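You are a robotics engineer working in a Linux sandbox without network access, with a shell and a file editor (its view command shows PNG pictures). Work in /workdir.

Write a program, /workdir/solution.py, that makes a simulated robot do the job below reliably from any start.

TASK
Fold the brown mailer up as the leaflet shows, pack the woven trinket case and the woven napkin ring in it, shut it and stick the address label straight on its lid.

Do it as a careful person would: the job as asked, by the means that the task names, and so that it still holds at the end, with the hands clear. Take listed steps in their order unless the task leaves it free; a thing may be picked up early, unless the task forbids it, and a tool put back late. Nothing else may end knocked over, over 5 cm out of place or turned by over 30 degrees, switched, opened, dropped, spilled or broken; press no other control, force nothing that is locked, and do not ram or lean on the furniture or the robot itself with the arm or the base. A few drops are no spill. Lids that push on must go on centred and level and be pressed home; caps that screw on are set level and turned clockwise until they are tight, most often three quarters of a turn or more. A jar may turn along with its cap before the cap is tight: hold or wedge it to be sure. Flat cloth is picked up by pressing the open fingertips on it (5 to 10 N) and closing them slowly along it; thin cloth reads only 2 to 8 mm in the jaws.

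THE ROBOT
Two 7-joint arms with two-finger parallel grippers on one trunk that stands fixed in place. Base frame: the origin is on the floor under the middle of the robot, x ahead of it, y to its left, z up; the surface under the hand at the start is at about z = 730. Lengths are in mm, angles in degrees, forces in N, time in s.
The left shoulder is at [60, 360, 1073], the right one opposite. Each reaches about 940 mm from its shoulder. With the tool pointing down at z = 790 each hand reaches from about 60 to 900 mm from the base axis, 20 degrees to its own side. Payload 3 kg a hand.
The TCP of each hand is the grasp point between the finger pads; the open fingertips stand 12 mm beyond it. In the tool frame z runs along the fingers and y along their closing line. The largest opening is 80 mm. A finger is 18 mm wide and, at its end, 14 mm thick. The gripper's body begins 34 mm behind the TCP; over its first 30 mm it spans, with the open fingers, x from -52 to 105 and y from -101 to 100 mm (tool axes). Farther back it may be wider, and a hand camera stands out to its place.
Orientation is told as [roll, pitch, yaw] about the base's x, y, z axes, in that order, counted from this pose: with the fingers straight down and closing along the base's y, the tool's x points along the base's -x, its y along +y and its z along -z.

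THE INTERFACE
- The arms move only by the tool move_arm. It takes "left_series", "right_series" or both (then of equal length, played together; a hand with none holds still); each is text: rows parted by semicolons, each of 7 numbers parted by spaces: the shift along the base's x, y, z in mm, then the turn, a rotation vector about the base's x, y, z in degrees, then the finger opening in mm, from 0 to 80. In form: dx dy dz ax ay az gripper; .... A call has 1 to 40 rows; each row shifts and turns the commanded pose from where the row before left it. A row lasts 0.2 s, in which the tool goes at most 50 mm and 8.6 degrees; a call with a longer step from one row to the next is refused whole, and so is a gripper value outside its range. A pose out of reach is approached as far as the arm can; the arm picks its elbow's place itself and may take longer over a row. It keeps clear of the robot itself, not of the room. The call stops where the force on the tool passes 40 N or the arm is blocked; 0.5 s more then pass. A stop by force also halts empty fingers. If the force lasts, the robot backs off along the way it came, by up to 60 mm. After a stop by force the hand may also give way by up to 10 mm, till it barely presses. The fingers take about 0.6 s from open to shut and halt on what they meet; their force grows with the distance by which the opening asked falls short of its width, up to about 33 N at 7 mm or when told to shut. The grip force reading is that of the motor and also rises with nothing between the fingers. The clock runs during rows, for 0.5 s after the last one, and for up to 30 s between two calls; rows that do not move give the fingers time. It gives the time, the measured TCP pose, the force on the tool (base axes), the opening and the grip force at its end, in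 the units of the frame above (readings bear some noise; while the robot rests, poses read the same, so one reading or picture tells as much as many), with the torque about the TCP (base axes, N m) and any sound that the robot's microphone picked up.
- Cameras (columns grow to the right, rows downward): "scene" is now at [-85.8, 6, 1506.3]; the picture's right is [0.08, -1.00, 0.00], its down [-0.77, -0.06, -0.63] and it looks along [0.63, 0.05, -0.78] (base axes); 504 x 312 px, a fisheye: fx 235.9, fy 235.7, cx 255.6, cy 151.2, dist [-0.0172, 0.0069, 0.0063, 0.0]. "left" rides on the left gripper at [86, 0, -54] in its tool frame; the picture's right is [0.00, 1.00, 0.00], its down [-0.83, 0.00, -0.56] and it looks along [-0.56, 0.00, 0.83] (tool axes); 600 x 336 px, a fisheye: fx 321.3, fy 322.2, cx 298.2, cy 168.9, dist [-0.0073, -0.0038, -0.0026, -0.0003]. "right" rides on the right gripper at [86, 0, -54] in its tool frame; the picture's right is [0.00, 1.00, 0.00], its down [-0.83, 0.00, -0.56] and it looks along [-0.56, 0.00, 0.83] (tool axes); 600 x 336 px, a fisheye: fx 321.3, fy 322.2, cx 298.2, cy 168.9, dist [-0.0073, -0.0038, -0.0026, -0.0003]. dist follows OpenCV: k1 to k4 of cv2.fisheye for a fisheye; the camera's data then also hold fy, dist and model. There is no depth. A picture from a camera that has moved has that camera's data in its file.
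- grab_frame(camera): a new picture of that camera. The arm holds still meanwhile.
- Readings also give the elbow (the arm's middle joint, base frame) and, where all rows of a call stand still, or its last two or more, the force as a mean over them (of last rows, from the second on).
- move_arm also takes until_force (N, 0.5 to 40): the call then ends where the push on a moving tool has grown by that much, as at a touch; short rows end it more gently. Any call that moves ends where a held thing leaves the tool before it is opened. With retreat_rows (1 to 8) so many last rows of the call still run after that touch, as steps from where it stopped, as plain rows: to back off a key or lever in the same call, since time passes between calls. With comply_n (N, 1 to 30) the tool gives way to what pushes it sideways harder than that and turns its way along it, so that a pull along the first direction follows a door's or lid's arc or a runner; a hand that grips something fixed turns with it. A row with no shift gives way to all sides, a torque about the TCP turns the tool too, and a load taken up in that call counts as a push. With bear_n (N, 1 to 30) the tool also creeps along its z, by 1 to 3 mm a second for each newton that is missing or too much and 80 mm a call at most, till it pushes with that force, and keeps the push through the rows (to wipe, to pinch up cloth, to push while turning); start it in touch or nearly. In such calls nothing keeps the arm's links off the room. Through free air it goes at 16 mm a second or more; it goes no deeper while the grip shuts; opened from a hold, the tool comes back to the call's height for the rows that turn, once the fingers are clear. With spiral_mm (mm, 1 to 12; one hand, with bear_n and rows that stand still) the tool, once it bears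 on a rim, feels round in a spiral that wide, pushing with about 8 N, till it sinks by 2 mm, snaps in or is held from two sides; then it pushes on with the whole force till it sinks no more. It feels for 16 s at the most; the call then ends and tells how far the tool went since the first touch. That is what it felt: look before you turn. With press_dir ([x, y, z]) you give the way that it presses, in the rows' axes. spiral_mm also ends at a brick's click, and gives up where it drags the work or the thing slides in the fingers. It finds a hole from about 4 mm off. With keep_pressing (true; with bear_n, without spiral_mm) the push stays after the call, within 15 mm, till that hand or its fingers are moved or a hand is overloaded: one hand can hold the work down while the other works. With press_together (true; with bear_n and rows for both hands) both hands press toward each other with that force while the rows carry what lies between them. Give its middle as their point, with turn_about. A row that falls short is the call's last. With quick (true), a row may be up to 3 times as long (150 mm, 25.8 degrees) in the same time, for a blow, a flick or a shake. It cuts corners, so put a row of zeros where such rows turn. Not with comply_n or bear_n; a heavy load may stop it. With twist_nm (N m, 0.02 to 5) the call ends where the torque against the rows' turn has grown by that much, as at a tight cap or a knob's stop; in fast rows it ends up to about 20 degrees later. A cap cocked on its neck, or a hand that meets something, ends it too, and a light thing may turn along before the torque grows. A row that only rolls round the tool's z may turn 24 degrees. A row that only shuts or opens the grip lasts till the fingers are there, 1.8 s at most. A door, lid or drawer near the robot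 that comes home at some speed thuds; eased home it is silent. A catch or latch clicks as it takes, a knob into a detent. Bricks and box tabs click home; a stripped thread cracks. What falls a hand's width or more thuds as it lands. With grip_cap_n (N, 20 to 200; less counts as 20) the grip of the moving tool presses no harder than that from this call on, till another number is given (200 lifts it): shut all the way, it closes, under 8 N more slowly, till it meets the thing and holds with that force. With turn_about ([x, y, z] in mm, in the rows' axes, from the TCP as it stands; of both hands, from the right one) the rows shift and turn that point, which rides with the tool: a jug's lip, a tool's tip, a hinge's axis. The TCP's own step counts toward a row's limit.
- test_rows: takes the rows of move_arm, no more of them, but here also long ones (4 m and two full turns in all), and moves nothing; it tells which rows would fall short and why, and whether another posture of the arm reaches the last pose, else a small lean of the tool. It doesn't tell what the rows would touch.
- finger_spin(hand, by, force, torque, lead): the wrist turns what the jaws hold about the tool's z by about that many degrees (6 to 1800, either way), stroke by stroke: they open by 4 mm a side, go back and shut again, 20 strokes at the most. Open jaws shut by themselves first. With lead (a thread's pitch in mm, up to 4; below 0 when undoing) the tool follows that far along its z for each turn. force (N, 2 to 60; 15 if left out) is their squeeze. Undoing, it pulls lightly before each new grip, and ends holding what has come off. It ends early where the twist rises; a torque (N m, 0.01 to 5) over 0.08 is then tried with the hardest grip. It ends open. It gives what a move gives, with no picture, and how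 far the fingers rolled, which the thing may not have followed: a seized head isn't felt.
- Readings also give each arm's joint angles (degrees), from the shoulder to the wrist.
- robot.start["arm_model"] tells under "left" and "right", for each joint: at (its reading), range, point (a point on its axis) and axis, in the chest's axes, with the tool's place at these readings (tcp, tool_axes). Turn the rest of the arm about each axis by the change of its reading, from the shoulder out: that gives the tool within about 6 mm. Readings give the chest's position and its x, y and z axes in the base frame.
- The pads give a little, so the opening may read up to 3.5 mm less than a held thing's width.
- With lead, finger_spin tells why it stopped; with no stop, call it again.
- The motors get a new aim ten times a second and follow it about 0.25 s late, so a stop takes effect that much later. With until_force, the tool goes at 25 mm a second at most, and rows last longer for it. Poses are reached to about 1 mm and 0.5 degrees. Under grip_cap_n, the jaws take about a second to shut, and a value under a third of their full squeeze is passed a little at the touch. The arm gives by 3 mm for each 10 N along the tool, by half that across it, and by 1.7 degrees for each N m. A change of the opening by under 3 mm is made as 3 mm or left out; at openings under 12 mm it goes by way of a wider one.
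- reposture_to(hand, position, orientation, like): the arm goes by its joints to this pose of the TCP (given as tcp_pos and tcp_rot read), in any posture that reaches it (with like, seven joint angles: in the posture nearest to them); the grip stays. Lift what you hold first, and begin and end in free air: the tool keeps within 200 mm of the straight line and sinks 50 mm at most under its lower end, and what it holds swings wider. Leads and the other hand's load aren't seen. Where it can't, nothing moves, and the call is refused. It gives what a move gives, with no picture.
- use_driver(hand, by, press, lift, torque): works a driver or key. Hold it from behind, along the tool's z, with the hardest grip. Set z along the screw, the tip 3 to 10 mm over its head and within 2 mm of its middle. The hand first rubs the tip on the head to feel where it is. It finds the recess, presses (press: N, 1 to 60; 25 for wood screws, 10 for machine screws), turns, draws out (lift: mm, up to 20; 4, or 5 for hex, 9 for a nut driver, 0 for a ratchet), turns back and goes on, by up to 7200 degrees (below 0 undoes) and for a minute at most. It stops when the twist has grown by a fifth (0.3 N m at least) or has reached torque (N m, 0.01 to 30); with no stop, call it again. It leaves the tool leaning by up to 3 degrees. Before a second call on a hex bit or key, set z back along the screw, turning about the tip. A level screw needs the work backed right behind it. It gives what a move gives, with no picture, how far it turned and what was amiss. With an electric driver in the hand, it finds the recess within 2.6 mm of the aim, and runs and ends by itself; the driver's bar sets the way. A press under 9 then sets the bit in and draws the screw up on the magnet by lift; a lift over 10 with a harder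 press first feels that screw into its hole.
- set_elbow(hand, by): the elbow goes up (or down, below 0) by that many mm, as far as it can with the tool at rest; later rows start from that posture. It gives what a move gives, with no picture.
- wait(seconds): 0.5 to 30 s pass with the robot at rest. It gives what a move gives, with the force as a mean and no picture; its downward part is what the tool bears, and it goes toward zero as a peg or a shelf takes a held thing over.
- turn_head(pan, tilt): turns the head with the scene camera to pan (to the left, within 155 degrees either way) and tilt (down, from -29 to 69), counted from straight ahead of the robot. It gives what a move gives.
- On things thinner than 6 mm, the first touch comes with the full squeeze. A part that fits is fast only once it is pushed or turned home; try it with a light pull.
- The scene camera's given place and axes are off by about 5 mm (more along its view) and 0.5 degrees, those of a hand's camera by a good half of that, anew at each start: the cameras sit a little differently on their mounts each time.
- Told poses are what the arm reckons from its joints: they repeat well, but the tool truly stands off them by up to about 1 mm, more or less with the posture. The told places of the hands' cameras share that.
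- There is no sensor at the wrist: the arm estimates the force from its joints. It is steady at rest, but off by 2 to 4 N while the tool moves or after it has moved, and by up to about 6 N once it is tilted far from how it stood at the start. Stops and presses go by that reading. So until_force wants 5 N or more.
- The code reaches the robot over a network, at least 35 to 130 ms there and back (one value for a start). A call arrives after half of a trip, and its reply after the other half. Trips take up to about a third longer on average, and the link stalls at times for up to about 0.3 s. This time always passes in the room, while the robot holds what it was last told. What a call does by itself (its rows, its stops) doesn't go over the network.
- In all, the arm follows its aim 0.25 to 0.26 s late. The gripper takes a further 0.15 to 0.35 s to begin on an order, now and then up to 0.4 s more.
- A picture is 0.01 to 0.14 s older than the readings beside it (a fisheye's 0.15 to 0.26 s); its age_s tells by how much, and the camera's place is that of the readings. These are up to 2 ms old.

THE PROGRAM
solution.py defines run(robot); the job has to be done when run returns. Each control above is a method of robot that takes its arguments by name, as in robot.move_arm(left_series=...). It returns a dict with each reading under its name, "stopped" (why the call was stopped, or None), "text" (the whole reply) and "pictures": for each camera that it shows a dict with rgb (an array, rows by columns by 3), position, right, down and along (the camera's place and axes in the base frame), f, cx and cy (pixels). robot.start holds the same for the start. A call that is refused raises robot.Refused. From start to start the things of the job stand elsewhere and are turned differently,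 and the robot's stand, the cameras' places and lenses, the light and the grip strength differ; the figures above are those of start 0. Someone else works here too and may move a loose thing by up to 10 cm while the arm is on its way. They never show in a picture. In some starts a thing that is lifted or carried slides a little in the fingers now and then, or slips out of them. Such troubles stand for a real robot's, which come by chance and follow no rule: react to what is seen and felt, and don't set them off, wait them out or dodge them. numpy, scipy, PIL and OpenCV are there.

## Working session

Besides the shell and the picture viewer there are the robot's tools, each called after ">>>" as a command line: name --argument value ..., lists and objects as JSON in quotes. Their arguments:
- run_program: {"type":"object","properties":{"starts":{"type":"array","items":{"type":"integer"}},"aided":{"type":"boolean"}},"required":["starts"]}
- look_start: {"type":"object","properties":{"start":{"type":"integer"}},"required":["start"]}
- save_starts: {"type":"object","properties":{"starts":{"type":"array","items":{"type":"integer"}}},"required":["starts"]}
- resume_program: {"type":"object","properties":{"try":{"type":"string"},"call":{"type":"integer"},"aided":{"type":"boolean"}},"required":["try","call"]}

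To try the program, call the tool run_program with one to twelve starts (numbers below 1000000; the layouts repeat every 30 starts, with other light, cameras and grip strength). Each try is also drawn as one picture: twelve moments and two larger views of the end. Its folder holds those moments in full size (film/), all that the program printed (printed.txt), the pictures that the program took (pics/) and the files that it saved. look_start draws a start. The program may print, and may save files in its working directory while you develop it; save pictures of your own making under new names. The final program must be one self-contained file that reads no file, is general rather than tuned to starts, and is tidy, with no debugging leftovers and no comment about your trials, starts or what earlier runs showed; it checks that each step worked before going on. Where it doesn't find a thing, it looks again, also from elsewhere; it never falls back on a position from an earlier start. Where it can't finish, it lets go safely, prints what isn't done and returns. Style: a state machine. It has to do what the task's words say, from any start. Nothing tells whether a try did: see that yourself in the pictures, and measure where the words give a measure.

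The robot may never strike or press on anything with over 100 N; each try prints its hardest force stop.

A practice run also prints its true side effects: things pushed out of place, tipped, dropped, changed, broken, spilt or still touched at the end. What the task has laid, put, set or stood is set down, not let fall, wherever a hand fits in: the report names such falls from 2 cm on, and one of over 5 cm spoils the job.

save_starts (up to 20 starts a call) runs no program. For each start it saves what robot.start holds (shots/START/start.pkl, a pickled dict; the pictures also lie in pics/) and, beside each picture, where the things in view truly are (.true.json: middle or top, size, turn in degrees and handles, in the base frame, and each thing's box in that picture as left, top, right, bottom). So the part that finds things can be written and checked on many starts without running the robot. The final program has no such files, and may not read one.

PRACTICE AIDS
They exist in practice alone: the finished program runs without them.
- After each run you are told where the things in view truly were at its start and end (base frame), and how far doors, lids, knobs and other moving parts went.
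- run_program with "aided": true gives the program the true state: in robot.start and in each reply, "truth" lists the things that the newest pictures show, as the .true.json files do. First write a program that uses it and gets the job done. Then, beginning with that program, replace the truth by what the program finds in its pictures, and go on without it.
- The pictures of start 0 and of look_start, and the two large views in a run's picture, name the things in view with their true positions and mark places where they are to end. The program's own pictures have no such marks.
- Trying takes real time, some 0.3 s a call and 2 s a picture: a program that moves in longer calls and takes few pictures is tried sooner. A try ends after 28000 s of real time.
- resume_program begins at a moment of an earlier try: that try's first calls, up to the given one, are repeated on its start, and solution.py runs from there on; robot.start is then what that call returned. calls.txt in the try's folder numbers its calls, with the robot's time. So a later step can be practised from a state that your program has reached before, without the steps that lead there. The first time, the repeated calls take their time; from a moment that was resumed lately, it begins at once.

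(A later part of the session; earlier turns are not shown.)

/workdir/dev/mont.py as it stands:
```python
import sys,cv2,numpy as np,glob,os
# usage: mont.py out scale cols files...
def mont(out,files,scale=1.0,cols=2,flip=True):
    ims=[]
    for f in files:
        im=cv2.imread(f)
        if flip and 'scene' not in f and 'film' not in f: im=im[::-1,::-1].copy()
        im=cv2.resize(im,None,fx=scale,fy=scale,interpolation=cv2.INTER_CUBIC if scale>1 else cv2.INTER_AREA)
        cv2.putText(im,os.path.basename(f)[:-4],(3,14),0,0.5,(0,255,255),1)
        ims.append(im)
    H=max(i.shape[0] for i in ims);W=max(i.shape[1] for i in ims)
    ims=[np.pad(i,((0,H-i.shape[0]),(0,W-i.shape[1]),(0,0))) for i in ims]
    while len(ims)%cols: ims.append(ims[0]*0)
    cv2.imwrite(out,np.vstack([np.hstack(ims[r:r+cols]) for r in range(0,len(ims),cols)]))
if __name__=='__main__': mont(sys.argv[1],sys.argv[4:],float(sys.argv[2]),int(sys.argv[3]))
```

```bash
cd /workdir/fin; cat p4.py; cat mk
```

```text
# ---------------------------------------------------------------- motions
# Written for the right hand in the mailer's frame; the left hand plays their mirror images.

LIFT_U = 68.0               # where along its length the front wall is lifted
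LIFT_REACH = 160.4          # from the back hinge to the front edge
PIN_AXES = upright(72, 26, 50)
TUCK_HINGE = vec(10, LID_V, 158)
WING_AXES = rot(W, 3) @ upright(0, 58)
LABEL_SPOT = vec(25, 3.7)
ASIDE = pose((260, 20, 190), upright(0, 15))
OVER_TRAY = Pose(vec(0, -20, 240), upright(-90), 80)
OVER_PARCEL = Pose(vec(0, -30, 200), upright(-90), 80)
OVER_LABEL = Pose(vec(60, 0, 215), upright(), 40)
OVER_FLAP = pose((200, -10, 180), upright(0, -8), 80)

# Pointing away from the robot takes a posture with the wrist turned over.
PEELING_POSTURES = vec(-15, 15, 25, 150, -130, 45, 55), vec(-100, 75, 55, 148, -140, 12, -45)
LAYING_POSTURE = vec(15, 45, 40, 118, -110, 58, 42)


def nook_pose(frame, corner, stance, slack, height):
    """Shut fingertips in an inner corner of the blank, told in the room's frame.

    stance is the camera's way and a lean away from it; leaning, only one edge comes down.
    """
    camera, lean = stance
    half_width = 3 if lean else 9
    turned = frame.axes.T @ ROOM.axes @ upright(camera)
    half_size = half_width * abs(turned[:, 0]) + 14 * abs(turned[:, 1])
    point = frame.to_base(vec(*corner, 0) * (NOOK + half_size + slack) + height * W)
    low_edge = ROOM.to_local(point) - half_width * upright(camera)[:, 0]
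    return pose(low_edge, upright(camera, -lean, camera), 0, LOW_EDGE)


def pin_pose(height):
    """A corner of the shut fingertips over the back wall, to pin it to the table."""
    return pose((40, 101, CARD + height), PIN_AXES, 0, (9, 0, TIP))


def raised(angle):
    return vec(0, -cos(angle), sin(angle))


def lift_pose(angle, reach, roll):
    """The near finger against the front edge while the floor swings about the back hinge."""
    axes = upright(0, np.interp(angle, (20, 75), (-8, 8)))
    edge = BACK_HINGE + LIFT_U * U + reach * raised(angle)
    return pose(edge, rot(U, roll) @ axes, 80, vec(0, 40, TIP) + 0.78 * roll * axes[2])


def swing_pose(angle, roll, depth=27, gap=0):
    """The front wall in the jaws, with the floor at an angle and the wall at roll from plumb."""
    hinge = BACK_HINGE + LIFT_U * U + 103 * raised(angle)
    return pose(hinge + depth * raised(90 - roll), rot(U, roll) @ upright(0, 10), gap)


def stand_floor_up(roll):
    angles = (0, 2, 4, 6, 9, 12, 16, 20, *range(25, 76, 5))
    return [Leg([lift_pose(angle, 158 if angle <= 30 else 159, roll) for angle in angles]),
            Leg([swing_pose(90, 0, gap=80)], 10, 5),
            Leg([Pose(gap=0)])]


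def crease_walls(bend):
    """Bend the back crease well over, then lower the floor with the front wall kept plumb."""
    return [Leg([swing_pose(angle, 90 - angle, 26) for angle in np.linspace(95, bend, 11)]),
            dwell(6),
            Leg([*(swing_pose(angle, 90 - angle) for angle in np.linspace(bend - 3, 95, 10)),
                 swing_pose(90, 0, 29), swing_pose(82, 8, 30), swing_pose(77, 13),
                 *(swing_pose(angle, angle / 5.5, 25.5) for angle in range(70, 4, -5))])]


def hold_pose(u, w, gap=None, tip=4):
    """The jaws astride the front wall, which they tip outward to make way for the ears."""
    roll = rot(U, tip)
    return Pose(FRONT_HINGE + roll @ (u, 0, w - 1.4), roll @ upright(0, 10), gap)


def take_front_wall(depth, gap, tip):
    return [Leg([hold_pose(130, 120, gap, tip), hold_pose(80, 95, gap, tip)]),
            Leg([hold_pose(70, depth, gap, tip)], 20),
            Leg([Pose(gap=0)])]


def fold_back_ear():
    """Sweep the ear in with the far finger, then push it well past square and hold it."""
    def sweep(angle, radius=33):
        axes = upright(np.interp(angle, (0, 50, 100), (0, -28, -45)), 36,
                       np.interp(angle, (25, 100), (0, -20)))
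        point = (90 + radius * cos(angle), 57.7 - radius * sin(angle), 27)
        return pose(point, axes, 36, (0, -25, TIP))

    def poke(u, v, w=27):
        return pose((u, v, w), upright(-80, 12, -50), 0)

    start = shifted(sweep(-30, 42), 0, 12, 0)
    return [Leg([shifted(start, 60, 0, 90), shifted(start, 45, 0, 10)]),
            Leg([start, sweep(-15, 36), *map(sweep, range(0, 91, 15)), sweep(100)], 10),
            Leg([sweep(70), sweep(40), shifted(sweep(40), 45, 0, 10), poke(165, 20, 32)]),
            Leg([poke(140, 20), poke(105, 18)], 12),
            Leg([poke(88, 22), poke(80, 28), poke(75, 34), poke(73, 39)], 6),
            dwell(6),
            Leg([poke(85, 24), poke(105, 18), poke(150, 18), poke(160, 0, 70)], 20)]


def fold_front_ear():
    def finger(u, v, w=26):
        return pose((u, v, w), upright(0, 20), 80, (0, -47, TIP))

    def sweep(angle):
        return finger(90 + 32 * cos(angle), -51.5 + 32 * sin(angle))

    return [Leg([finger(135, -70, 100), finger(128, -82, 70), finger(124, -82)]),
            Leg([*map(sweep, range(-40, 121, 20)), sweep(127), sweep(134)], 10),
            dwell(5),
            Leg([sweep(100), sweep(80), sweep(60), finger(135, -25, 30)], 15),
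            Leg([finger(160, -25, 110)])]


def straighten_back_wall():
    """With the jaws astride the tuck flap, swing the back wall and lid past plumb."""
    def astride(angle, radius, u=50):
        point = BACK_HINGE + (u, radius * cos(angle), radius * sin(angle))
        return pose(point, rot(U, (angle - 90) * 0.6) @ upright(), 76)

    return [Leg([astride(80, 200, 190), astride(72, 235, 150), astride(68, 235)]),
            Leg([astride(68, 174)], 25),
            Leg([astride(angle, 174) for angle in (80, 90, 98, 105)]),
            Leg([astride(85, 174), astride(82, 235), astride(82, 235, 190)])]


def wedge_pose(u, w):
    """The upper edge of the shut fingertips, in line with the side flap."""
    return pose((u, -15, w), upright(0, 25), 0, LOW_EDGE)


def raise_flap():
    arc = ((10, 104), (20, 100), (35, 97), (50, 95), (65, 95), (78, 95), (86, 95))
    return [Leg([wedge_pose(SIDE_HINGE + r * cos(a), 1.4 + r * sin(a)) for a, r in arc], 10),
            Leg([wedge_pose(170, 105), wedge_pose(220, 120)])]


def roll_flap_over():
    """Stand the outer wall up and roll the inner wall over the ears, with the inner finger."""
    def finger(u, w, gap=50):
        return pose((u, -10, w), upright(-90), gap, (0, gap / 2, TIP))

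    return [Leg([finger(235, 110), finger(230, 50), finger(205, 50)]),
            Leg([finger(180, 55), finger(160, 70), finger(138, 86), finger(115, 95)], 10),
            Leg([finger(95, 98), finger(75, 92)], 8),
            Leg([finger(60, 80, 70), finger(52, 64, 70)], 8),
            Leg([finger(49, 50, 70), finger(50, 35, 66)], 5),
            Leg([finger(56, 26, 56), finger(66, 22, 38)], 5),
            Leg([finger(76, 20, 22)], 5)]


def clamp_pose(w, gap, u=89.9):
    """The jaws astride a double side wall."""
    return pose((u, -10, w), upright(-90), gap)


def thing_part(thing):
    """Where a gripped thing's middle is in the tool's axes, level with the fingertips."""
    return vec(0, -thing.grip, TIP)


def grip_pose(thing, point, camera=-90, gap=None):
    return pose(point, upright(camera), gap, thing_part(thing))


def approach_tray(thing, start):
    """A low way for a carried thing to the mailer's left front, and up over its wall."""
    u, v, _ = start.at
    return [Pose(vec(min(u, -250), v, start.at[2])), grip_pose(thing, (-250, -60, 40)),
            grip_pose(thing, (-190, -60, 80))]


def wing_pose(gap, u=58, v=55, w=95):
    """The far finger behind the upright lid, the near one before its wing."""
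    return pose((u, v - max(gap, 6) / 2, w), WING_AXES, gap)


def fold_wing():
    def sweep(angle, radius=34):
        point = (82 + radius * cos(angle), LID_V - radius * sin(angle),
                 np.interp(angle, (30, 100), (106, 100)))
        return pose(point, WING_AXES, 40, (0, 27, TIP))

    start = sweep(-32, 40)
    return [Leg([shifted(start, 70, 0, 60)._replace(axes=upright(0, 30)),
                 shifted(start, 50, 0, 10), start]),
            Leg([*map(sweep, range(-15, 106, 15)), sweep(118)], 10),
            Leg([wing_pose(0)] * 5)]


def leave_wing():
    return [Leg([wing_pose(15, v=58), wing_pose(25, v=62), wing_pose(32, v=62),
                 wing_pose(32, 62, 60), wing_pose(32, 75, 60, 99), wing_pose(32, 110, 60, 105),
                 wing_pose(32, 150, 60, 135)], 15)]


def square_wing():
    """Pull a wing that was long held shut back to square."""
    def hook(u, v, w=108):
        return pose((u, v, w), upright(-45, 45, -45), 50, (0, 25, TIP))

    return [Leg([hook(125, -21, 130), hook(85, -18)]),
            Leg([hook(62, -12), hook(57, 3.5), hook(58, 13.5)], 12),
            Leg([hook(69, 13.5)], 4),
            Leg([hook(67, 1.5), hook(80, -16, 115), hook(160, -26, 150)], 20)]


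def lid_pose(angle, roll, gap, depth=0):
    """The far finger on the back of the lid, which is swung forward by angle."""
    point = vec(TUCK_HINGE[0], LID_V, LID_W - depth) + rot(U, angle) @ (0, 1.4, 67.7)
    return pose(point, rot(U, roll) @ upright(), gap, (0, -gap / 2, TIP))


def fold_tuck():
    """Sweep the tuck flap forward and end with it and the lid wedged between the fingers."""
    def finger(angle, radius, roll=0, gap=44, thickness=14):
        point = TUCK_HINGE + rot(U, angle) @ (0, 1.4, radius)
        return pose(point, rot(U, roll) @ upright(), gap, (0, gap / 2 + thickness, TIP))

    start = finger(-25, 44)
    wedging = ((90, 28, 0, 44), (93, 28, -7, 44), (96, 28, -14, 44), (99, 28, -21, 44),
               (102, 27, -28, 41), (105, 27, -35, 38), (107, 27, -40, 38))
    return [Leg([pose((190, 70, 200), upright(0, 15), 44), shifted(start, 120, 0, 20),
                 shifted(start, 0, 0, 10), start]),
            Leg([finger(angle, 42) for angle in (-10, 0, 10, 20, 30, 45, 60, 75, 90)], 8),
            Leg(gaps_early([finger(*values, 0) for values in wedging])
                + [lid_pose(0, -41, 37)] * 2)]


def wedge_upright_lid():
    return [Leg([lid_pose(0, -41, 34), lid_pose(2, -37, 31), *[lid_pose(4, -33, 31)] * 3])]


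def wedge_leaning_lid():
    """Come down astride a lid that has sprung half open, and fold its tuck flap in again."""
    start = lid_pose(40, 0, 80)
    closing = (70, 60, 52, 45, 39, 34, 31, 31)
    return [Leg([shifted(start, 0, 45, 110), shifted(start, 0, 45, 50)]),
            Leg([lid_pose(15, 0, 80), start], 4),
            Leg([lid_pose(40, 3, gap) for gap in closing for _ in range(2)])]


def swing_lid(first, last):
    """Slowly, for the mailer slides along if the crease is hurried."""
    return [Leg([lid_pose(angle, angle - 37, 31) for angle in np.linspace(first, last, 7)], 3)]


def tuck_lid_in():
    """Bring the tuck flap inside the front wall, let it go and press the lid home."""
    opening = ((31, 31), (27, 35), (23, 38), (18, 42), (14, 46), (10, 50), (6, 54), (3, 58),
               (0, 62), (0, 62))
    return [*swing_lid(55, 68),
            Leg(gaps_early([lid_pose(68 + 0.8 * i, *values) for i, values in enumerate(opening)])),
            Leg([lid_pose(angle, 0, 62, 1) for angle in range(76, 91, 2)]),
            Leg([lid_pose(90, 0, 62, 6)], 2),
            dwell(6)]


def leave_lid():
    """Forward and with wide jaws, so that a lid that springs up can't jam between them."""
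    clear = shifted(lid_pose(90, 0, 80), 0, -12, 14)
    return [Leg([shifted(lid_pose(90, 0, 62), 0, 0, 6), clear], 3),
            Leg([shifted(clear, 0, -8, 100)], 10)]


def peel_label(roll, swing):
    """In the label's frame: take its free end by its faces and draw it up off the feeder.

    The end sticks to the lower finger at once, so the closing jaws follow its arc.
    """
    def tips(v, w, gap=0):
        return pose((0, v, w), rot(U, roll) @ upright(0, swing), gap)

    closing = ((-22, 77, 27), (-22, 77, 27), (-23, 78, 20), (-24, 79, 20), (-25, 80, 13),
               (-25.5, 81, 13), (-24.5, 82, 0), (-23.5, 83.5, 0), *[(-22.5, 84.5, 0)] * 2)
    return [Leg([tips(20, 190, 40), tips(-40, 100, 40)]),
            Leg([tips(-32, 80, 40), tips(-22, 77, 40)], 10),
            Leg([tips(*station) for station in closing]),
            Leg([tips(-21, 87), tips(-19, 92), tips(-14, 108)], 4),
            Leg([tips(-5, 125), tips(0, 160)], 8)]


def label_pose(height, swing, chord=60):
    """The label's held end at a height over the lid while its far end touches down."""
    v = LABEL_SPOT[1] + 33 - math.sqrt(chord ** 2 - height ** 2)
    return pose((LABEL_SPOT[0], v, 58 + height), rot(U, 48) @ upright(0, swing), 0)


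def lay_label(swing):
    bending = ((40, 60), (33, 59.8), (26, 59.5), (19, 59), (13, 58.4))
    return [Leg([shifted(label_pose(40, swing), 0, 0, 20)]),
            Leg([shifted(label_pose(42, swing), 0, 0, 2)], 8),
            Leg([label_pose(height, swing, chord) for height, chord in bending], 4)]


def release_label(swing):
    """Open only the upper finger, then draw the lower one out from under the glue."""
    held = label_pose(13, swing, 58.4)
    opening = [Pose(held.at - held.axes[:, 1] * gap / 2, gap=12) for gap in (2, 6, 10, 12, 12)]
    return [Leg(opening),
            Leg([shifted(opening[-1], 0, -6, 1), shifted(opening[-1], 0, -12, 2)], 2),
            Leg([shifted(opening[-1], 0, -30, 4)], 3),
            Leg([shifted(opening[-1], 0, -40, 30)], 30)]


def presser_pose(v, w):
    """The left hand's fingertips over the label's far end."""
    return pose((LABEL_SPOT[0], v, w), upright(90, 22, 90), 16, (9, 0, TIP))


def dab_label():
    """For the left hand: press the label on, spot by spot, from its far end to its near one."""
    def tips(v, w):
        return pose((LABEL_SPOT[0], LABEL_SPOT[1] + v, w), upright(90), 18)

    stations = ((60, 110), (28, 68), (9, 68), (-10, 68))
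    return [[tips(*before), tips(v, 68), *(tips(v, w) for w in (64, 61, 58, 56, 56, 56))]
            for before, v in zip(stations, (28, 9, -10, -29))]
#!/bin/bash
# mk [STOP] [STRICT] [RESUME]
cd /workdir/fin; cat p1.py p2.py p3.py p4.py p5.py p6.py > full.py
if [ "$1" == final ]; then grep -v "# DEV" full.py > ../solution.py; else
(cat full.py dev.py; echo "STOP='${1:-}'; STRICT=${2:-1}; RESUME='${3:+/workdir/runs/$3}'") > ../solution.py; fi
python3 -m pyflakes full.py 2>/dev/null; python3 -c "import ast;ast.parse(open('../solution.py').read())"
```

View /workdir/runs/090_start107/film.png

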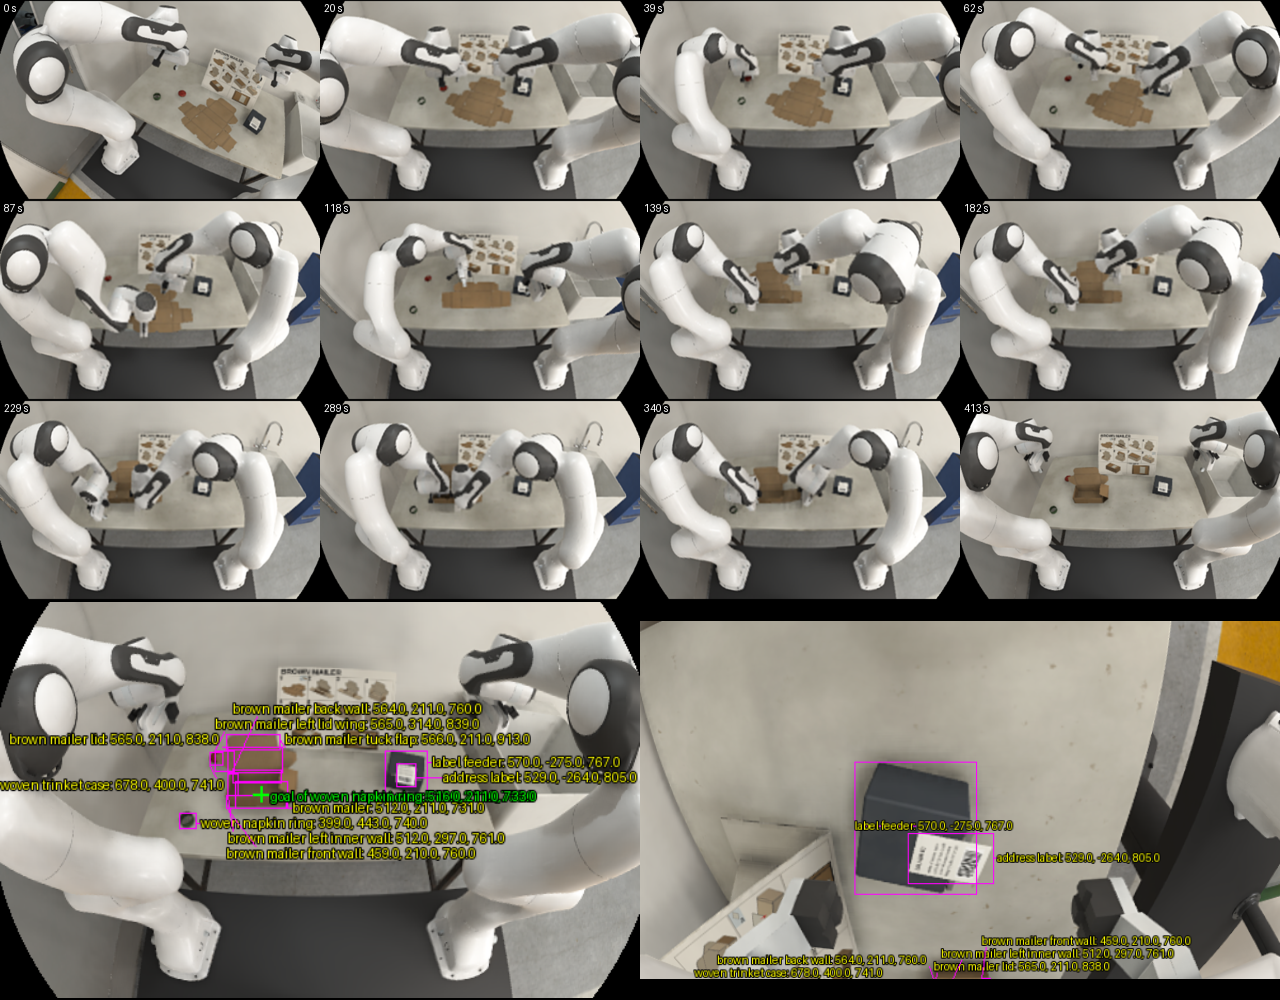

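```bash
cd /workdir; python3 dev/mont.py pics/a.png 1 2 runs/090_start107/pics/{103_right,129_right,174_left,224_right,251_right,254_right}.png; cat fin/dev.py
```

```text
# ================= development harness
import builtins, pickle, os, sys, time, traceback
_log = open('log.txt', 'w')
np.set_printoptions(precision=1, suppress=True, linewidth=250)
def print(*a): builtins.print(*a, file=_log); _log.flush()
_T = {}; _n = [0]; _last = ['']; _job = [None]
_SHT = {'brown mailer ': '', 'right ': 'R', 'left ': 'L', ' wall': '', 'wall ': '', 'lid wing': 'wing', 'tuck flap': 'tuck', ' ear': 'Ear'}
def _short(n):
    for a, c in _SHT.items(): n = n.replace(a, c)
    return n
def _FR(n):
    t = _T.get(n); return t and Frame(*t['centre'][:2], t['yaw'])
_shown = {}
def _delta():
    out = []
    for n, t in sorted(_T.items()):
        if 'now' in t:
            if abs(t['now'] - _shown.get(n, 0)) > 2.5: _shown[n] = t['now']; out.append('%s=%.0f' % (_short(n), t['now']))
        elif 'centre' in t and 'yaw' in t:
            p = vec(*t['centre'], t['yaw'], t.get('tilt', 0))
            if n not in _shown or abs(p - _shown[n]).max() > 2.5: _shown[n] = p; out.append('%s%s' % (n.split()[-1], p.astype(int).tolist()))
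    return ' '.join(out).replace(', ', ',')
_call = Arms.call
def call(self, control, **a):
    r = _call(self, control, **a); _n[0] += 1
    for t in r.get('truth') or []: _T[t['name']] = t
    extra = [l[:200] for l in r['text'].split('\n') if l and not l.startswith(('clock', 'left_', 'right_', 'chest', 'head pan', 'stops so far', 'left joints allow', 'right joints allow', 'taken', 'every'))]
    extra = ['touch' if 'as was asked' in l else l for l in extra]
    f = [x for x in traceback.extract_stack()[:-1] if x.name not in ('move', 'go', 'play', 'shift', 'travel', 'call', '<listcomp>', 'reposture')][-1]
    if control in ('move_arm', 'reposture_to'):
        ss = [s for s in HAND if HAND[s] + '_series' in a or a.get('hand') == HAND[s]]
        d = ' '.join('%s%s g%.1f F%s' % (HAND[s][0], np.round(self.point(s)).astype(int).tolist() if self.point(s)[2] > 7 else np.round(self.point(s), 1).tolist(), self.gap(s), np.round(self.frame.axes.T @ self.reading(s, 'wrist_force')).astype(int).tolist()) for s in ss).replace(', ', ',')
        J = ' J' + str([np.round(self.reading(s, 'joint angles')).astype(int).tolist() for s in ss]).replace(', ', ',')
        print(_n[0], 't%.0f' % self.readings['clock'], f.name[:9], d, '|', _delta(), *(['!!', *extra] if extra else []), J)
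    elif control == 'test_rows': print(_n[0], 'test', r['text'][:300])
    elif control == 'grab_frame':
        d = _delta()
        if d: print(_n[0], 'pic', a['camera'], d)
    return r
Arms.call = call
_fit = fit
def fit(shots, shape, guess, *a, **k):
    fr, q = _fit(shots, shape, guess, *a, **k)
    name = [n for n, s in dict(BLANK=BLANK, R1=RAISED[1], L1=RAISED[-1], TRAY=TRAY, PARCEL=PARCEL, LABEL=LABEL, STUCK=STUCK_LABEL).items() if s is shape][0]
    t = _FR('address label' if name in ('LABEL', 'STUCK') else 'brown mailer')
    print('   fit', _n[0], name, [s.camera for s in shots], 'q%.2f' % q, vec(fr.x, fr.y, fr.yaw), 'moved', guess.offset(fr), 'err', t and t.offset(fr), *([s.mount for s in shots[:2]] if k.get('calibrate') else []))
    return fr, q
_ft = find_thing
def find_thing(shot, thing, *a, **k):
    p = _ft(shot, thing, *a, **k); t = _T.get('woven ' + thing.name)
    print('   thing', _n[0], thing.name, p, 'err', None if p is None or t is None else p - t['centre'][:2]); return p
_bs = brown_share
def brown_share(*a):
    v = _bs(*a); print('   brown', v); return v
class Halt(Exception): pass
def _wrap(name):
    f = getattr(Job, name)
    def g(self):
        if name == STOP: raise Halt()
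        print('==', name, 'call', _n[0], 't%.0f' % self.arms.readings['clock'], 'cpu%.0f' % time.process_time(), *[np.round(self.arms.reading(s, 'joint angles')).astype(int) for s in HAND])
        d = {k: v for k, v in self.__dict__.items() if k != 'arms'}
        fr = lambda x: x and (x.x, x.y, x.yaw)
        t = d['table']
        st = dict(state=name, n=_n[0], aim={s: tuple(p) for s, p in self.arms.aim.items()}, frame=fr(self.arms.frame), T=_T,
                  frames={k: fr(v) for k, v in d.items() if isinstance(v, Frame)}, carried=self.carried and self.carried.name,
                  plain={k: v for k, v in d.items() if not isinstance(v, (Frame, Table, Thing)) and k not in ('packed',)},
                  table=t and (t.edge, t.left, t.leaflet, fr(t.label), {k.name: v for k, v in t.things.items()}))
        pickle.dump(st, open('state_%d.pkl' % _n[0], 'wb'))
        try: return f(self)
        except Trouble as e:
            if STRICT and name not in ('make_room', 'pack', 'bring_to_brink', 'calibrate'): print('TROUBLE', name, e); raise Halt()
            raise
    setattr(Job, name, g)
for _s in itertools.chain(*Job.STEPS.values()): _wrap(_s)
def run(robot):
    job = Job(robot); state = 'survey'
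    for t in robot.start.get('truth') or []: _T[t['name']] = t
    if RESUME:
        st = pickle.load(open(RESUME, 'rb')); state = st['state']; _n[0] = st['n']; _T.update(st['T'])
        job.arms.aim = {s: Pose(*p) for s, p in st['aim'].items()}; job.arms.frame = Frame(*st['frame'])
        job.__dict__.update(st['plain']); job.__dict__.update({k: Frame(*v) for k, v in st['frames'].items()})
        by = {t.name: t for t in THINGS}; job.carried = by.get(st['carried'])
        e, l, lf, lab, th = st['table']; job.table = Table(e, l); job.table.leaflet = lf; job.table.label = Frame(*lab); job.table.things = {by[k]: v for k, v in th.items()}
    try: job.run(state)
    except Halt:
        for c in ('scene', LEFT, RIGHT): job.arms.call('grab_frame', camera=c)
    except Exception: print(traceback.format_exc())
    _shown.clear(); print('END t%.0f' % job.arms.readings['clock'], _delta())
```

View /workdir/pics/a.png

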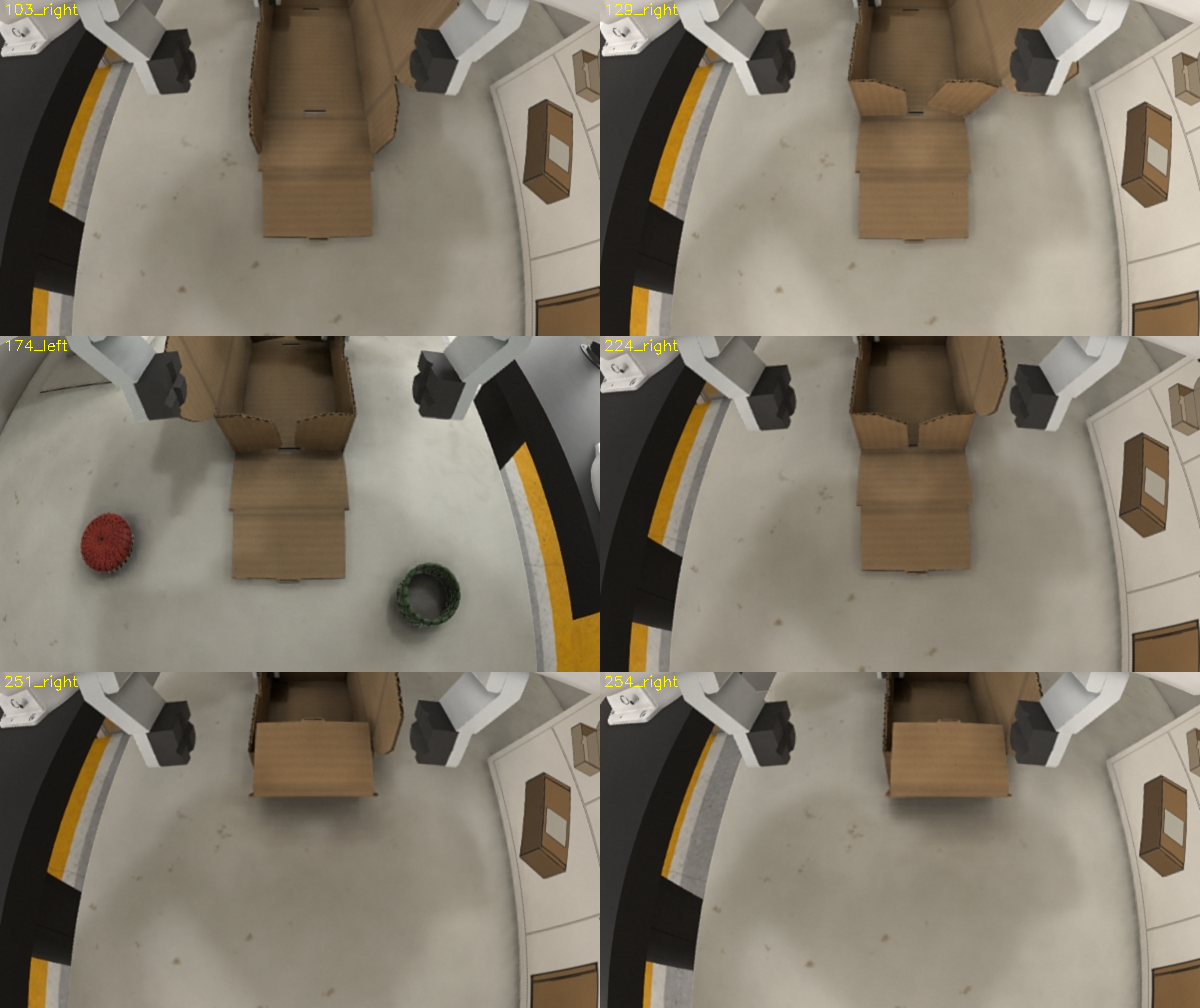

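```bash
cd /workdir/fin; ./mk pack 1
```

```text
(no output)
```

>>> run_program --starts '[107,113]' --aided true

```text
start 107: the program ran to its end; ended at 439 s after 253 calls; force stops 0; side effects: none; picture: runs/091_start107/film.png
truly, at the start (base frame, mm): brown mailer middle [429.0, 20.0, 731.0], turned -110.0 degrees; woven trinket case middle [578.0, 261.0, 741.0], turned -82.0 degrees; brown mailer inside top [432.0, 19.0, 733.0], turned -110.0 degrees; woven napkin ring middle [471.0, 399.0, 740.0], turned -64.0 degrees; address label middle [529.0, -264.0, 805.0], turned -105.0 degrees; label feeder middle [570.0, -275.0, 767.0], turned -105.0 degrees; leaflet middle [805.0, -45.0, 863.0], turned -95.0 degrees; brown mailer right lid wing middle [542.0, -131.0, 731.0], turned to 0.0 degrees (shut 90.0, open 0.0); brown mailer tuck flap middle [647.0, -61.0, 731.0], turned to -0.0 degrees (shut 90.0, open 0.0); brown mailer left inner wall middle [493.0, 194.0, 731.0], turned to -0.0 degrees (shut 90.0, open 0.0); brown mailer lid middle [577.0, -35.0, 731.0], turned to -0.0 degrees (shut 90.0, open 0.0); brown mailer right back ear middle [463.0, -112.0, 731.0], turned to 0.0 degrees (shut 90.0, open 0.0); brown mailer left wall top middle [482.0, 165.0, 731.0], turned to -0.0 degrees (shut 90.0, open 0.0); brown mailer left front ear middle [394.0, 153.0, 731.0], turned to -0.0 degrees (shut 90.0, open 0.0); brown mailer left outer wall middle [471.0, 135.0, 731.0], turned to -0.0 degrees (shut 90.0, open 0.0); brown mailer back wall middle [504.0, -8.0, 731.0], turned to -0.0 degrees (shut 90.0, open 0.0)
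truly, at the end (base frame, mm): brown mailer middle [509.0, 213.0, 731.0], turned -89.0 degrees; woven trinket case middle [677.0, 400.0, 741.0], turned -81.0 degrees; brown mailer inside top [513.0, 213.0, 733.0], turned -89.0 degrees; woven napkin ring middle [399.0, 442.0, 740.0], turned -68.0 degrees; address label middle [529.0, -264.0, 805.0], turned -105.0 degrees; brown mailer left wall top middle [508.0, 303.0, 788.0], turned to 90.8 degrees (shut 90.0, open 0.0); brown mailer left inner wall middle [508.0, 299.0, 761.0], turned to 88.5 degrees (shut 90.0, open 0.0); brown mailer left outer wall middle [508.0, 306.0, 760.0], turned to 89.5 degrees (shut 90.0, open 0.0); brown mailer left lid wing middle [560.0, 316.0, 839.0], turned to -0.8 degrees (shut 90.0, open 0.0); brown mailer front wall middle [457.0, 212.0, 760.0], turned to 89.0 degrees (shut 90.0, open 0.0); brown mailer lid middle [561.0, 213.0, 838.0], turned to 0.2 degrees (shut 90.0, open 0.0); brown mailer back wall middle [560.0, 213.0, 760.0], turned to 89.4 degrees (shut 90.0, open 0.0); brown mailer tuck flap middle [562.0, 213.0, 913.0], turned to 0.1 degrees (shut 90.0, open 0.0); brown mailer right wall top middle [510.0, 122.0, 788.0], turned to 91.9 degrees (shut 90.0, open 0.0); brown mailer right front ear middle [480.0, 122.0, 759.0], turned to 89.4 degrees (shut 90.0, open 0.0); brown mailer right inner wall middle [510.0, 126.0, 761.0], turned to 87.3 degrees (shut 90.0, open 0.0)
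truly, parts that move: brown mailer right lid wing turns from 90 (shut) to 0 (open) degrees: 0 at the start, 0 to 0.8 on the way, 0.8 at the end; brown mailer tuck flap turns from 90 (shut) to 0 (open) degrees: -0 at the start, -0 to 0.1 on the way, 0.1 at the end; brown mailer left inner wall turns from 90 (shut) to 0 (open) degrees: -0 at the start, -0 to 119.8 on the way, 88.5 at the end; brown mailer lid turns from 90 (shut) to 0 (open) degrees: -0 at the start, -0 to 5.4 on the way, 0.2 at the end; brown mailer right back ear turns from 90 (shut) to 0 (open) degrees: 0 at the start, 0 to 147.9 on the way, 89.4 at the end; brown mailer left wall top turns from 90 (shut) to 0 (open) degrees: -0 at the start, -0 to 91.3 on the way, 90.8 at the end; brown mailer left front ear turns from 90 (shut) to 0 (open) degrees: -0 at the start, -0 to 159.7 on the way, 89.4 at the end; brown mailer left outer wall turns from 90 (shut) to 0 (open) degrees: -0 at the start, -2.5 to 90.7 on the way, 89.5 at the end

start 113: the program ran to its end; ended at 116 s after 81 calls; force stops 1, the hardest at 43 N; side effects: order box front is still touched; picture: runs/091_start113/film.png
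truly, at the start (base frame, mm): brown mailer middle [376.0, 154.0, 731.0], turned -90.0 degrees; woven trinket case middle [546.0, 373.0, 741.0], turned 39.0 degrees; brown mailer inside top [380.0, 154.0, 733.0], turned -90.0 degrees; woven napkin ring middle [648.0, 365.0, 740.0], turned -64.0 degrees; address label middle [435.0, -253.0, 805.0], turned -105.0 degrees; brown mailer left inner wall middle [375.0, 338.0, 731.0], turned to 0.0 degrees (shut 90.0, open 0.0); brown mailer right inner wall middle [377.0, -31.0, 731.0], turned to 0.0 degrees (shut 90.0, open 0.0); brown mailer right back ear middle [455.0, 41.0, 731.0], turned to 0.0 degrees (shut 90.0, open 0.0); brown mailer left wall top middle [375.0, 307.0, 731.0], turned to -0.0 degrees (shut 90.0, open 0.0); brown mailer right wall top middle [377.0, 0.0, 731.0], turned to -0.0 degrees (shut 90.0, open 0.0); brown mailer right lid wing middle [535.0, 51.0, 731.0], turned to 0.0 degrees (shut 90.0, open 0.0); label feeder middle [477.0, -265.0, 767.0], turned -105.0 degrees; brown mailer right outer wall middle [376.0, 32.0, 731.0], turned to -0.0 degrees (shut 90.0, open 0.0); brown mailer left back ear middle [454.0, 266.0, 731.0], turned to 0.0 degrees (shut 90.0, open 0.0); brown mailer left outer wall middle [375.0, 276.0, 731.0], turned to -0.0 degrees (shut 90.0, open 0.0); brown mailer left lid wing middle [534.0, 257.0, 731.0], turned to 0.0 degrees (shut 90.0, open 0.0)
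truly, at the end (base frame, mm): brown mailer middle [397.0, 64.0, 780.0], turned -90.0 degrees; woven trinket case middle [659.0, 480.0, 741.0], turned 40.0 degrees; brown mailer inside top [400.0, 64.0, 777.0], turned -90.0 degrees; woven napkin ring middle [660.0, 401.0, 740.0], turned -69.0 degrees; address label middle [435.0, -253.0, 805.0], turned -105.0 degrees; brown mailer left front ear middle [372.0, 176.0, 855.0], turned to 0.0 degrees (shut 90.0, open 0.0); brown mailer front wall middle [372.0, 64.0, 856.0], turned to 6.4 degrees (shut 90.0, open 0.0); brown mailer left outer wall middle [397.0, 186.0, 780.0], turned to 0.6 degrees (shut 90.0, open 0.0); brown mailer left wall top middle [397.0, 217.0, 780.0], turned to 0.1 degrees (shut 90.0, open 0.0); brown mailer left inner wall middle [397.0, 248.0, 780.0], turned to 0.0 degrees (shut 90.0, open 0.0); brown mailer left back ear middle [441.0, 176.0, 732.0], turned to 0.1 degrees (shut 90.0, open 0.0); brown mailer back wall middle [443.0, 64.0, 732.0], turned to 69.8 degrees (shut 90.0, open 0.0); brown mailer right inner wall middle [398.0, -121.0, 780.0], turned to 0.0 degrees (shut 90.0, open 0.0); brown mailer right front ear middle [373.0, -49.0, 855.0], turned to 0.0 degrees (shut 90.0, open 0.0); brown mailer right wall top middle [398.0, -90.0, 780.0], turned to 0.0 degrees (shut 90.0, open 0.0); label feeder middle [477.0, -265.0, 767.0], turned -105.0 degrees
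truly, parts that move: brown mailer left inner wall turns from 90 (shut) to 0 (open) degrees: 0 at the start, 0 to 0 on the way, 0 at the end; brown mailer right inner wall turns from 90 (shut) to 0 (open) degrees: 0 at the start, 0 to 0 on the way, 0 at the end; brown mailer right back ear turns from 90 (shut) to 0 (open) degrees: 0 at the start, 0 to 0.4 on the way, 0.4 at the end; brown mailer left wall top turns from 90 (shut) to 0 (open) degrees: -0 at the start, -0 to 0.1 on the way, 0.1 at the end; brown mailer right wall top turns from 90 (shut) to 0 (open) degrees: -0 at the start, -0 to -0 on the way, 0 at the end; brown mailer right lid wing turns from 90 (shut) to 0 (open) degrees: 0 at the start, 0 to 0.7 on the way, 0.7 at the end; brown mailer right outer wall turns from 90 (shut) to 0 (open) degrees: -0 at the start, -0 to 0.4 on the way, 0.4 at the end; brown mailer left back ear turns from 90 (shut) to 0 (open) degrees: 0 at the start, -1.5 to 0.1 on the way, 0.1 at the end
```

```bash
cd /workdir/runs; tail -25 091_start113/log.txt | cut -c1-330
```

```text
54 t73 skim l[-207.9,431.7,1.0] g0.0 F[-1,0,0] r[87.7,432.9,4.9] g0.0 F[-1,0,-2] | mailer[365,62,732,-90,0]  J[[15,24,3,151,-20,5,-52],[37,31,3,128,-31,41,-23]]
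   skim [1.  1.2] [0.2 0.2] False
55 t75 bring_to_ l[-216,441,150] g0.0 F[-1,-1,1] r[96,442,153] g0.0 F[0,1,-1] |   J[[1,-4,21,155,3,29,-71],[34,11,7,132,-23,56,-33]]
   fit 58 BLANK ['left', 'right'] q0.76 [364.   60.3 -89.8] moved [-0.3  0.5  0.2] err [ 1.7 -1.   0.2]
== raise_walls call 58 t76 cpu4 [  1  -4  21 155   3  29 -71] [ 34  11   7 132 -23  56 -33]
59 t80 raise_wal l[-218,4,150] g79.9 F[0,1,2] r[203,87,151] g0.0 F[-1,0,-1] |   J[[-40,-52,79,169,72,45,-116],[22,3,6,145,3,35,-100]]
60 t82 raise_wal l[-68,-70,90] g79.9 F[-2,3,0] r[37,95,97] g0.0 F[-1,0,0] |   J[[-20,-61,104,163,83,41,-82],[20,27,18,121,26,43,-146]]
61 t84 untwist l[-68,-70,90] g79.9 F[-3,3,2] |   J[[-27,-38,105,166,64,20,-72]]
   fit 64 BLANK ['left', 'right'] q0.83 [363.5  61.  -90. ] moved [-0.7 -0.5 -0.2] err [ 1.  -1.5  0. ]
65 t87 raise_wal l[-67.5,-74.9,0.0] g79.9 F[0,1,0] r[38,94,15] g0.0 F[-1,-1,1] |   J[[-56,-44,139,154,96,9,-96],[22,38,17,118,26,35,-150]]
66 t88 raise_wal r[38,94,9] g0.0 F[-1,0,2] |  !! touch  J[[22,39,17,118,26,34,-150]]
67 t90 bear r[37.1,94.5,6.5] g0.0 F[6,-1,18] |   J[[22,39,17,118,26,34,-149]]
68 t91 raise_wal l[-68.1,-64.9,0.7] g79.9 F[-1,1,0] |  !! touch  J[[-57,-45,138,153,96,10,-97]]
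69 t96 raise_wal l[-68,53,153] g79.9 F[-3,-1,-1] | mailer[403,65,783,-91,72] back=70 front=5  J[[-41,-16,88,158,62,9,-102]]
70 t97 raise_wal l[-67,51,131] g79.9 F[0,-1,-2] |   J[[-60,-16,96,152,52,30,-98]]
71 t98 raise_wal l[-67,51,132] g2.6 F[-2,-1,3] | mailer[416,64,783,-91,87] back=87  J[[-60,-16,96,152,51,30,-99]]
72 t100 let_up r[35,106,19] g0.0 F[-1,-1,1] |   J[[22,38,16,116,25,36,-149]]
73 t103 raise_wal r[260,20,189] g0.0 F[-1,0,1] | mailer[419,64,783,-90,87]  J[[9,-20,16,164,36,34,-96]]
74 test every row is in reach
   bend 143
75 t106 raise_wal l[-67,156,83] g2.6 F[-2,1,8] | mailer[457,64,767,-90,144] back=138 front=0 lid=6  J[[-130,-57,136,88,49,108,-94]]
76 t112 raise_wal l[-67,156,83] g2.6 F[-2,1,7] |   J[[-130,-57,136,88,49,108,-94]]
77 t116 raise_wal l[-67,8,125] g2.6 F[-1,0,6] | mailer[397,64,780,-90,70] back=70 front=6 !! stopped in row 16 (left hand): the force on the tool passed its limit at 43 N (the readings are from after the stop); the commanded pose is now the measured one  J[[-38,-6,89,163,61,2,-101]]
TROUBLE raise_walls stopped in row 16 (left hand): the force on the tool passed its limit at 43 N (the readings are from after the stop); the commanded pose is now the measured one
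END t116 label[435,-253,805,-105,0] mailer[397,64,780,-90,70] back=70 front=6 lid=5 feeder[477,-265,767,-105,0] leaflet[841,130,863,-87,0] ring[660,401,740,-69,0] case[659,480,741,40,0]
```

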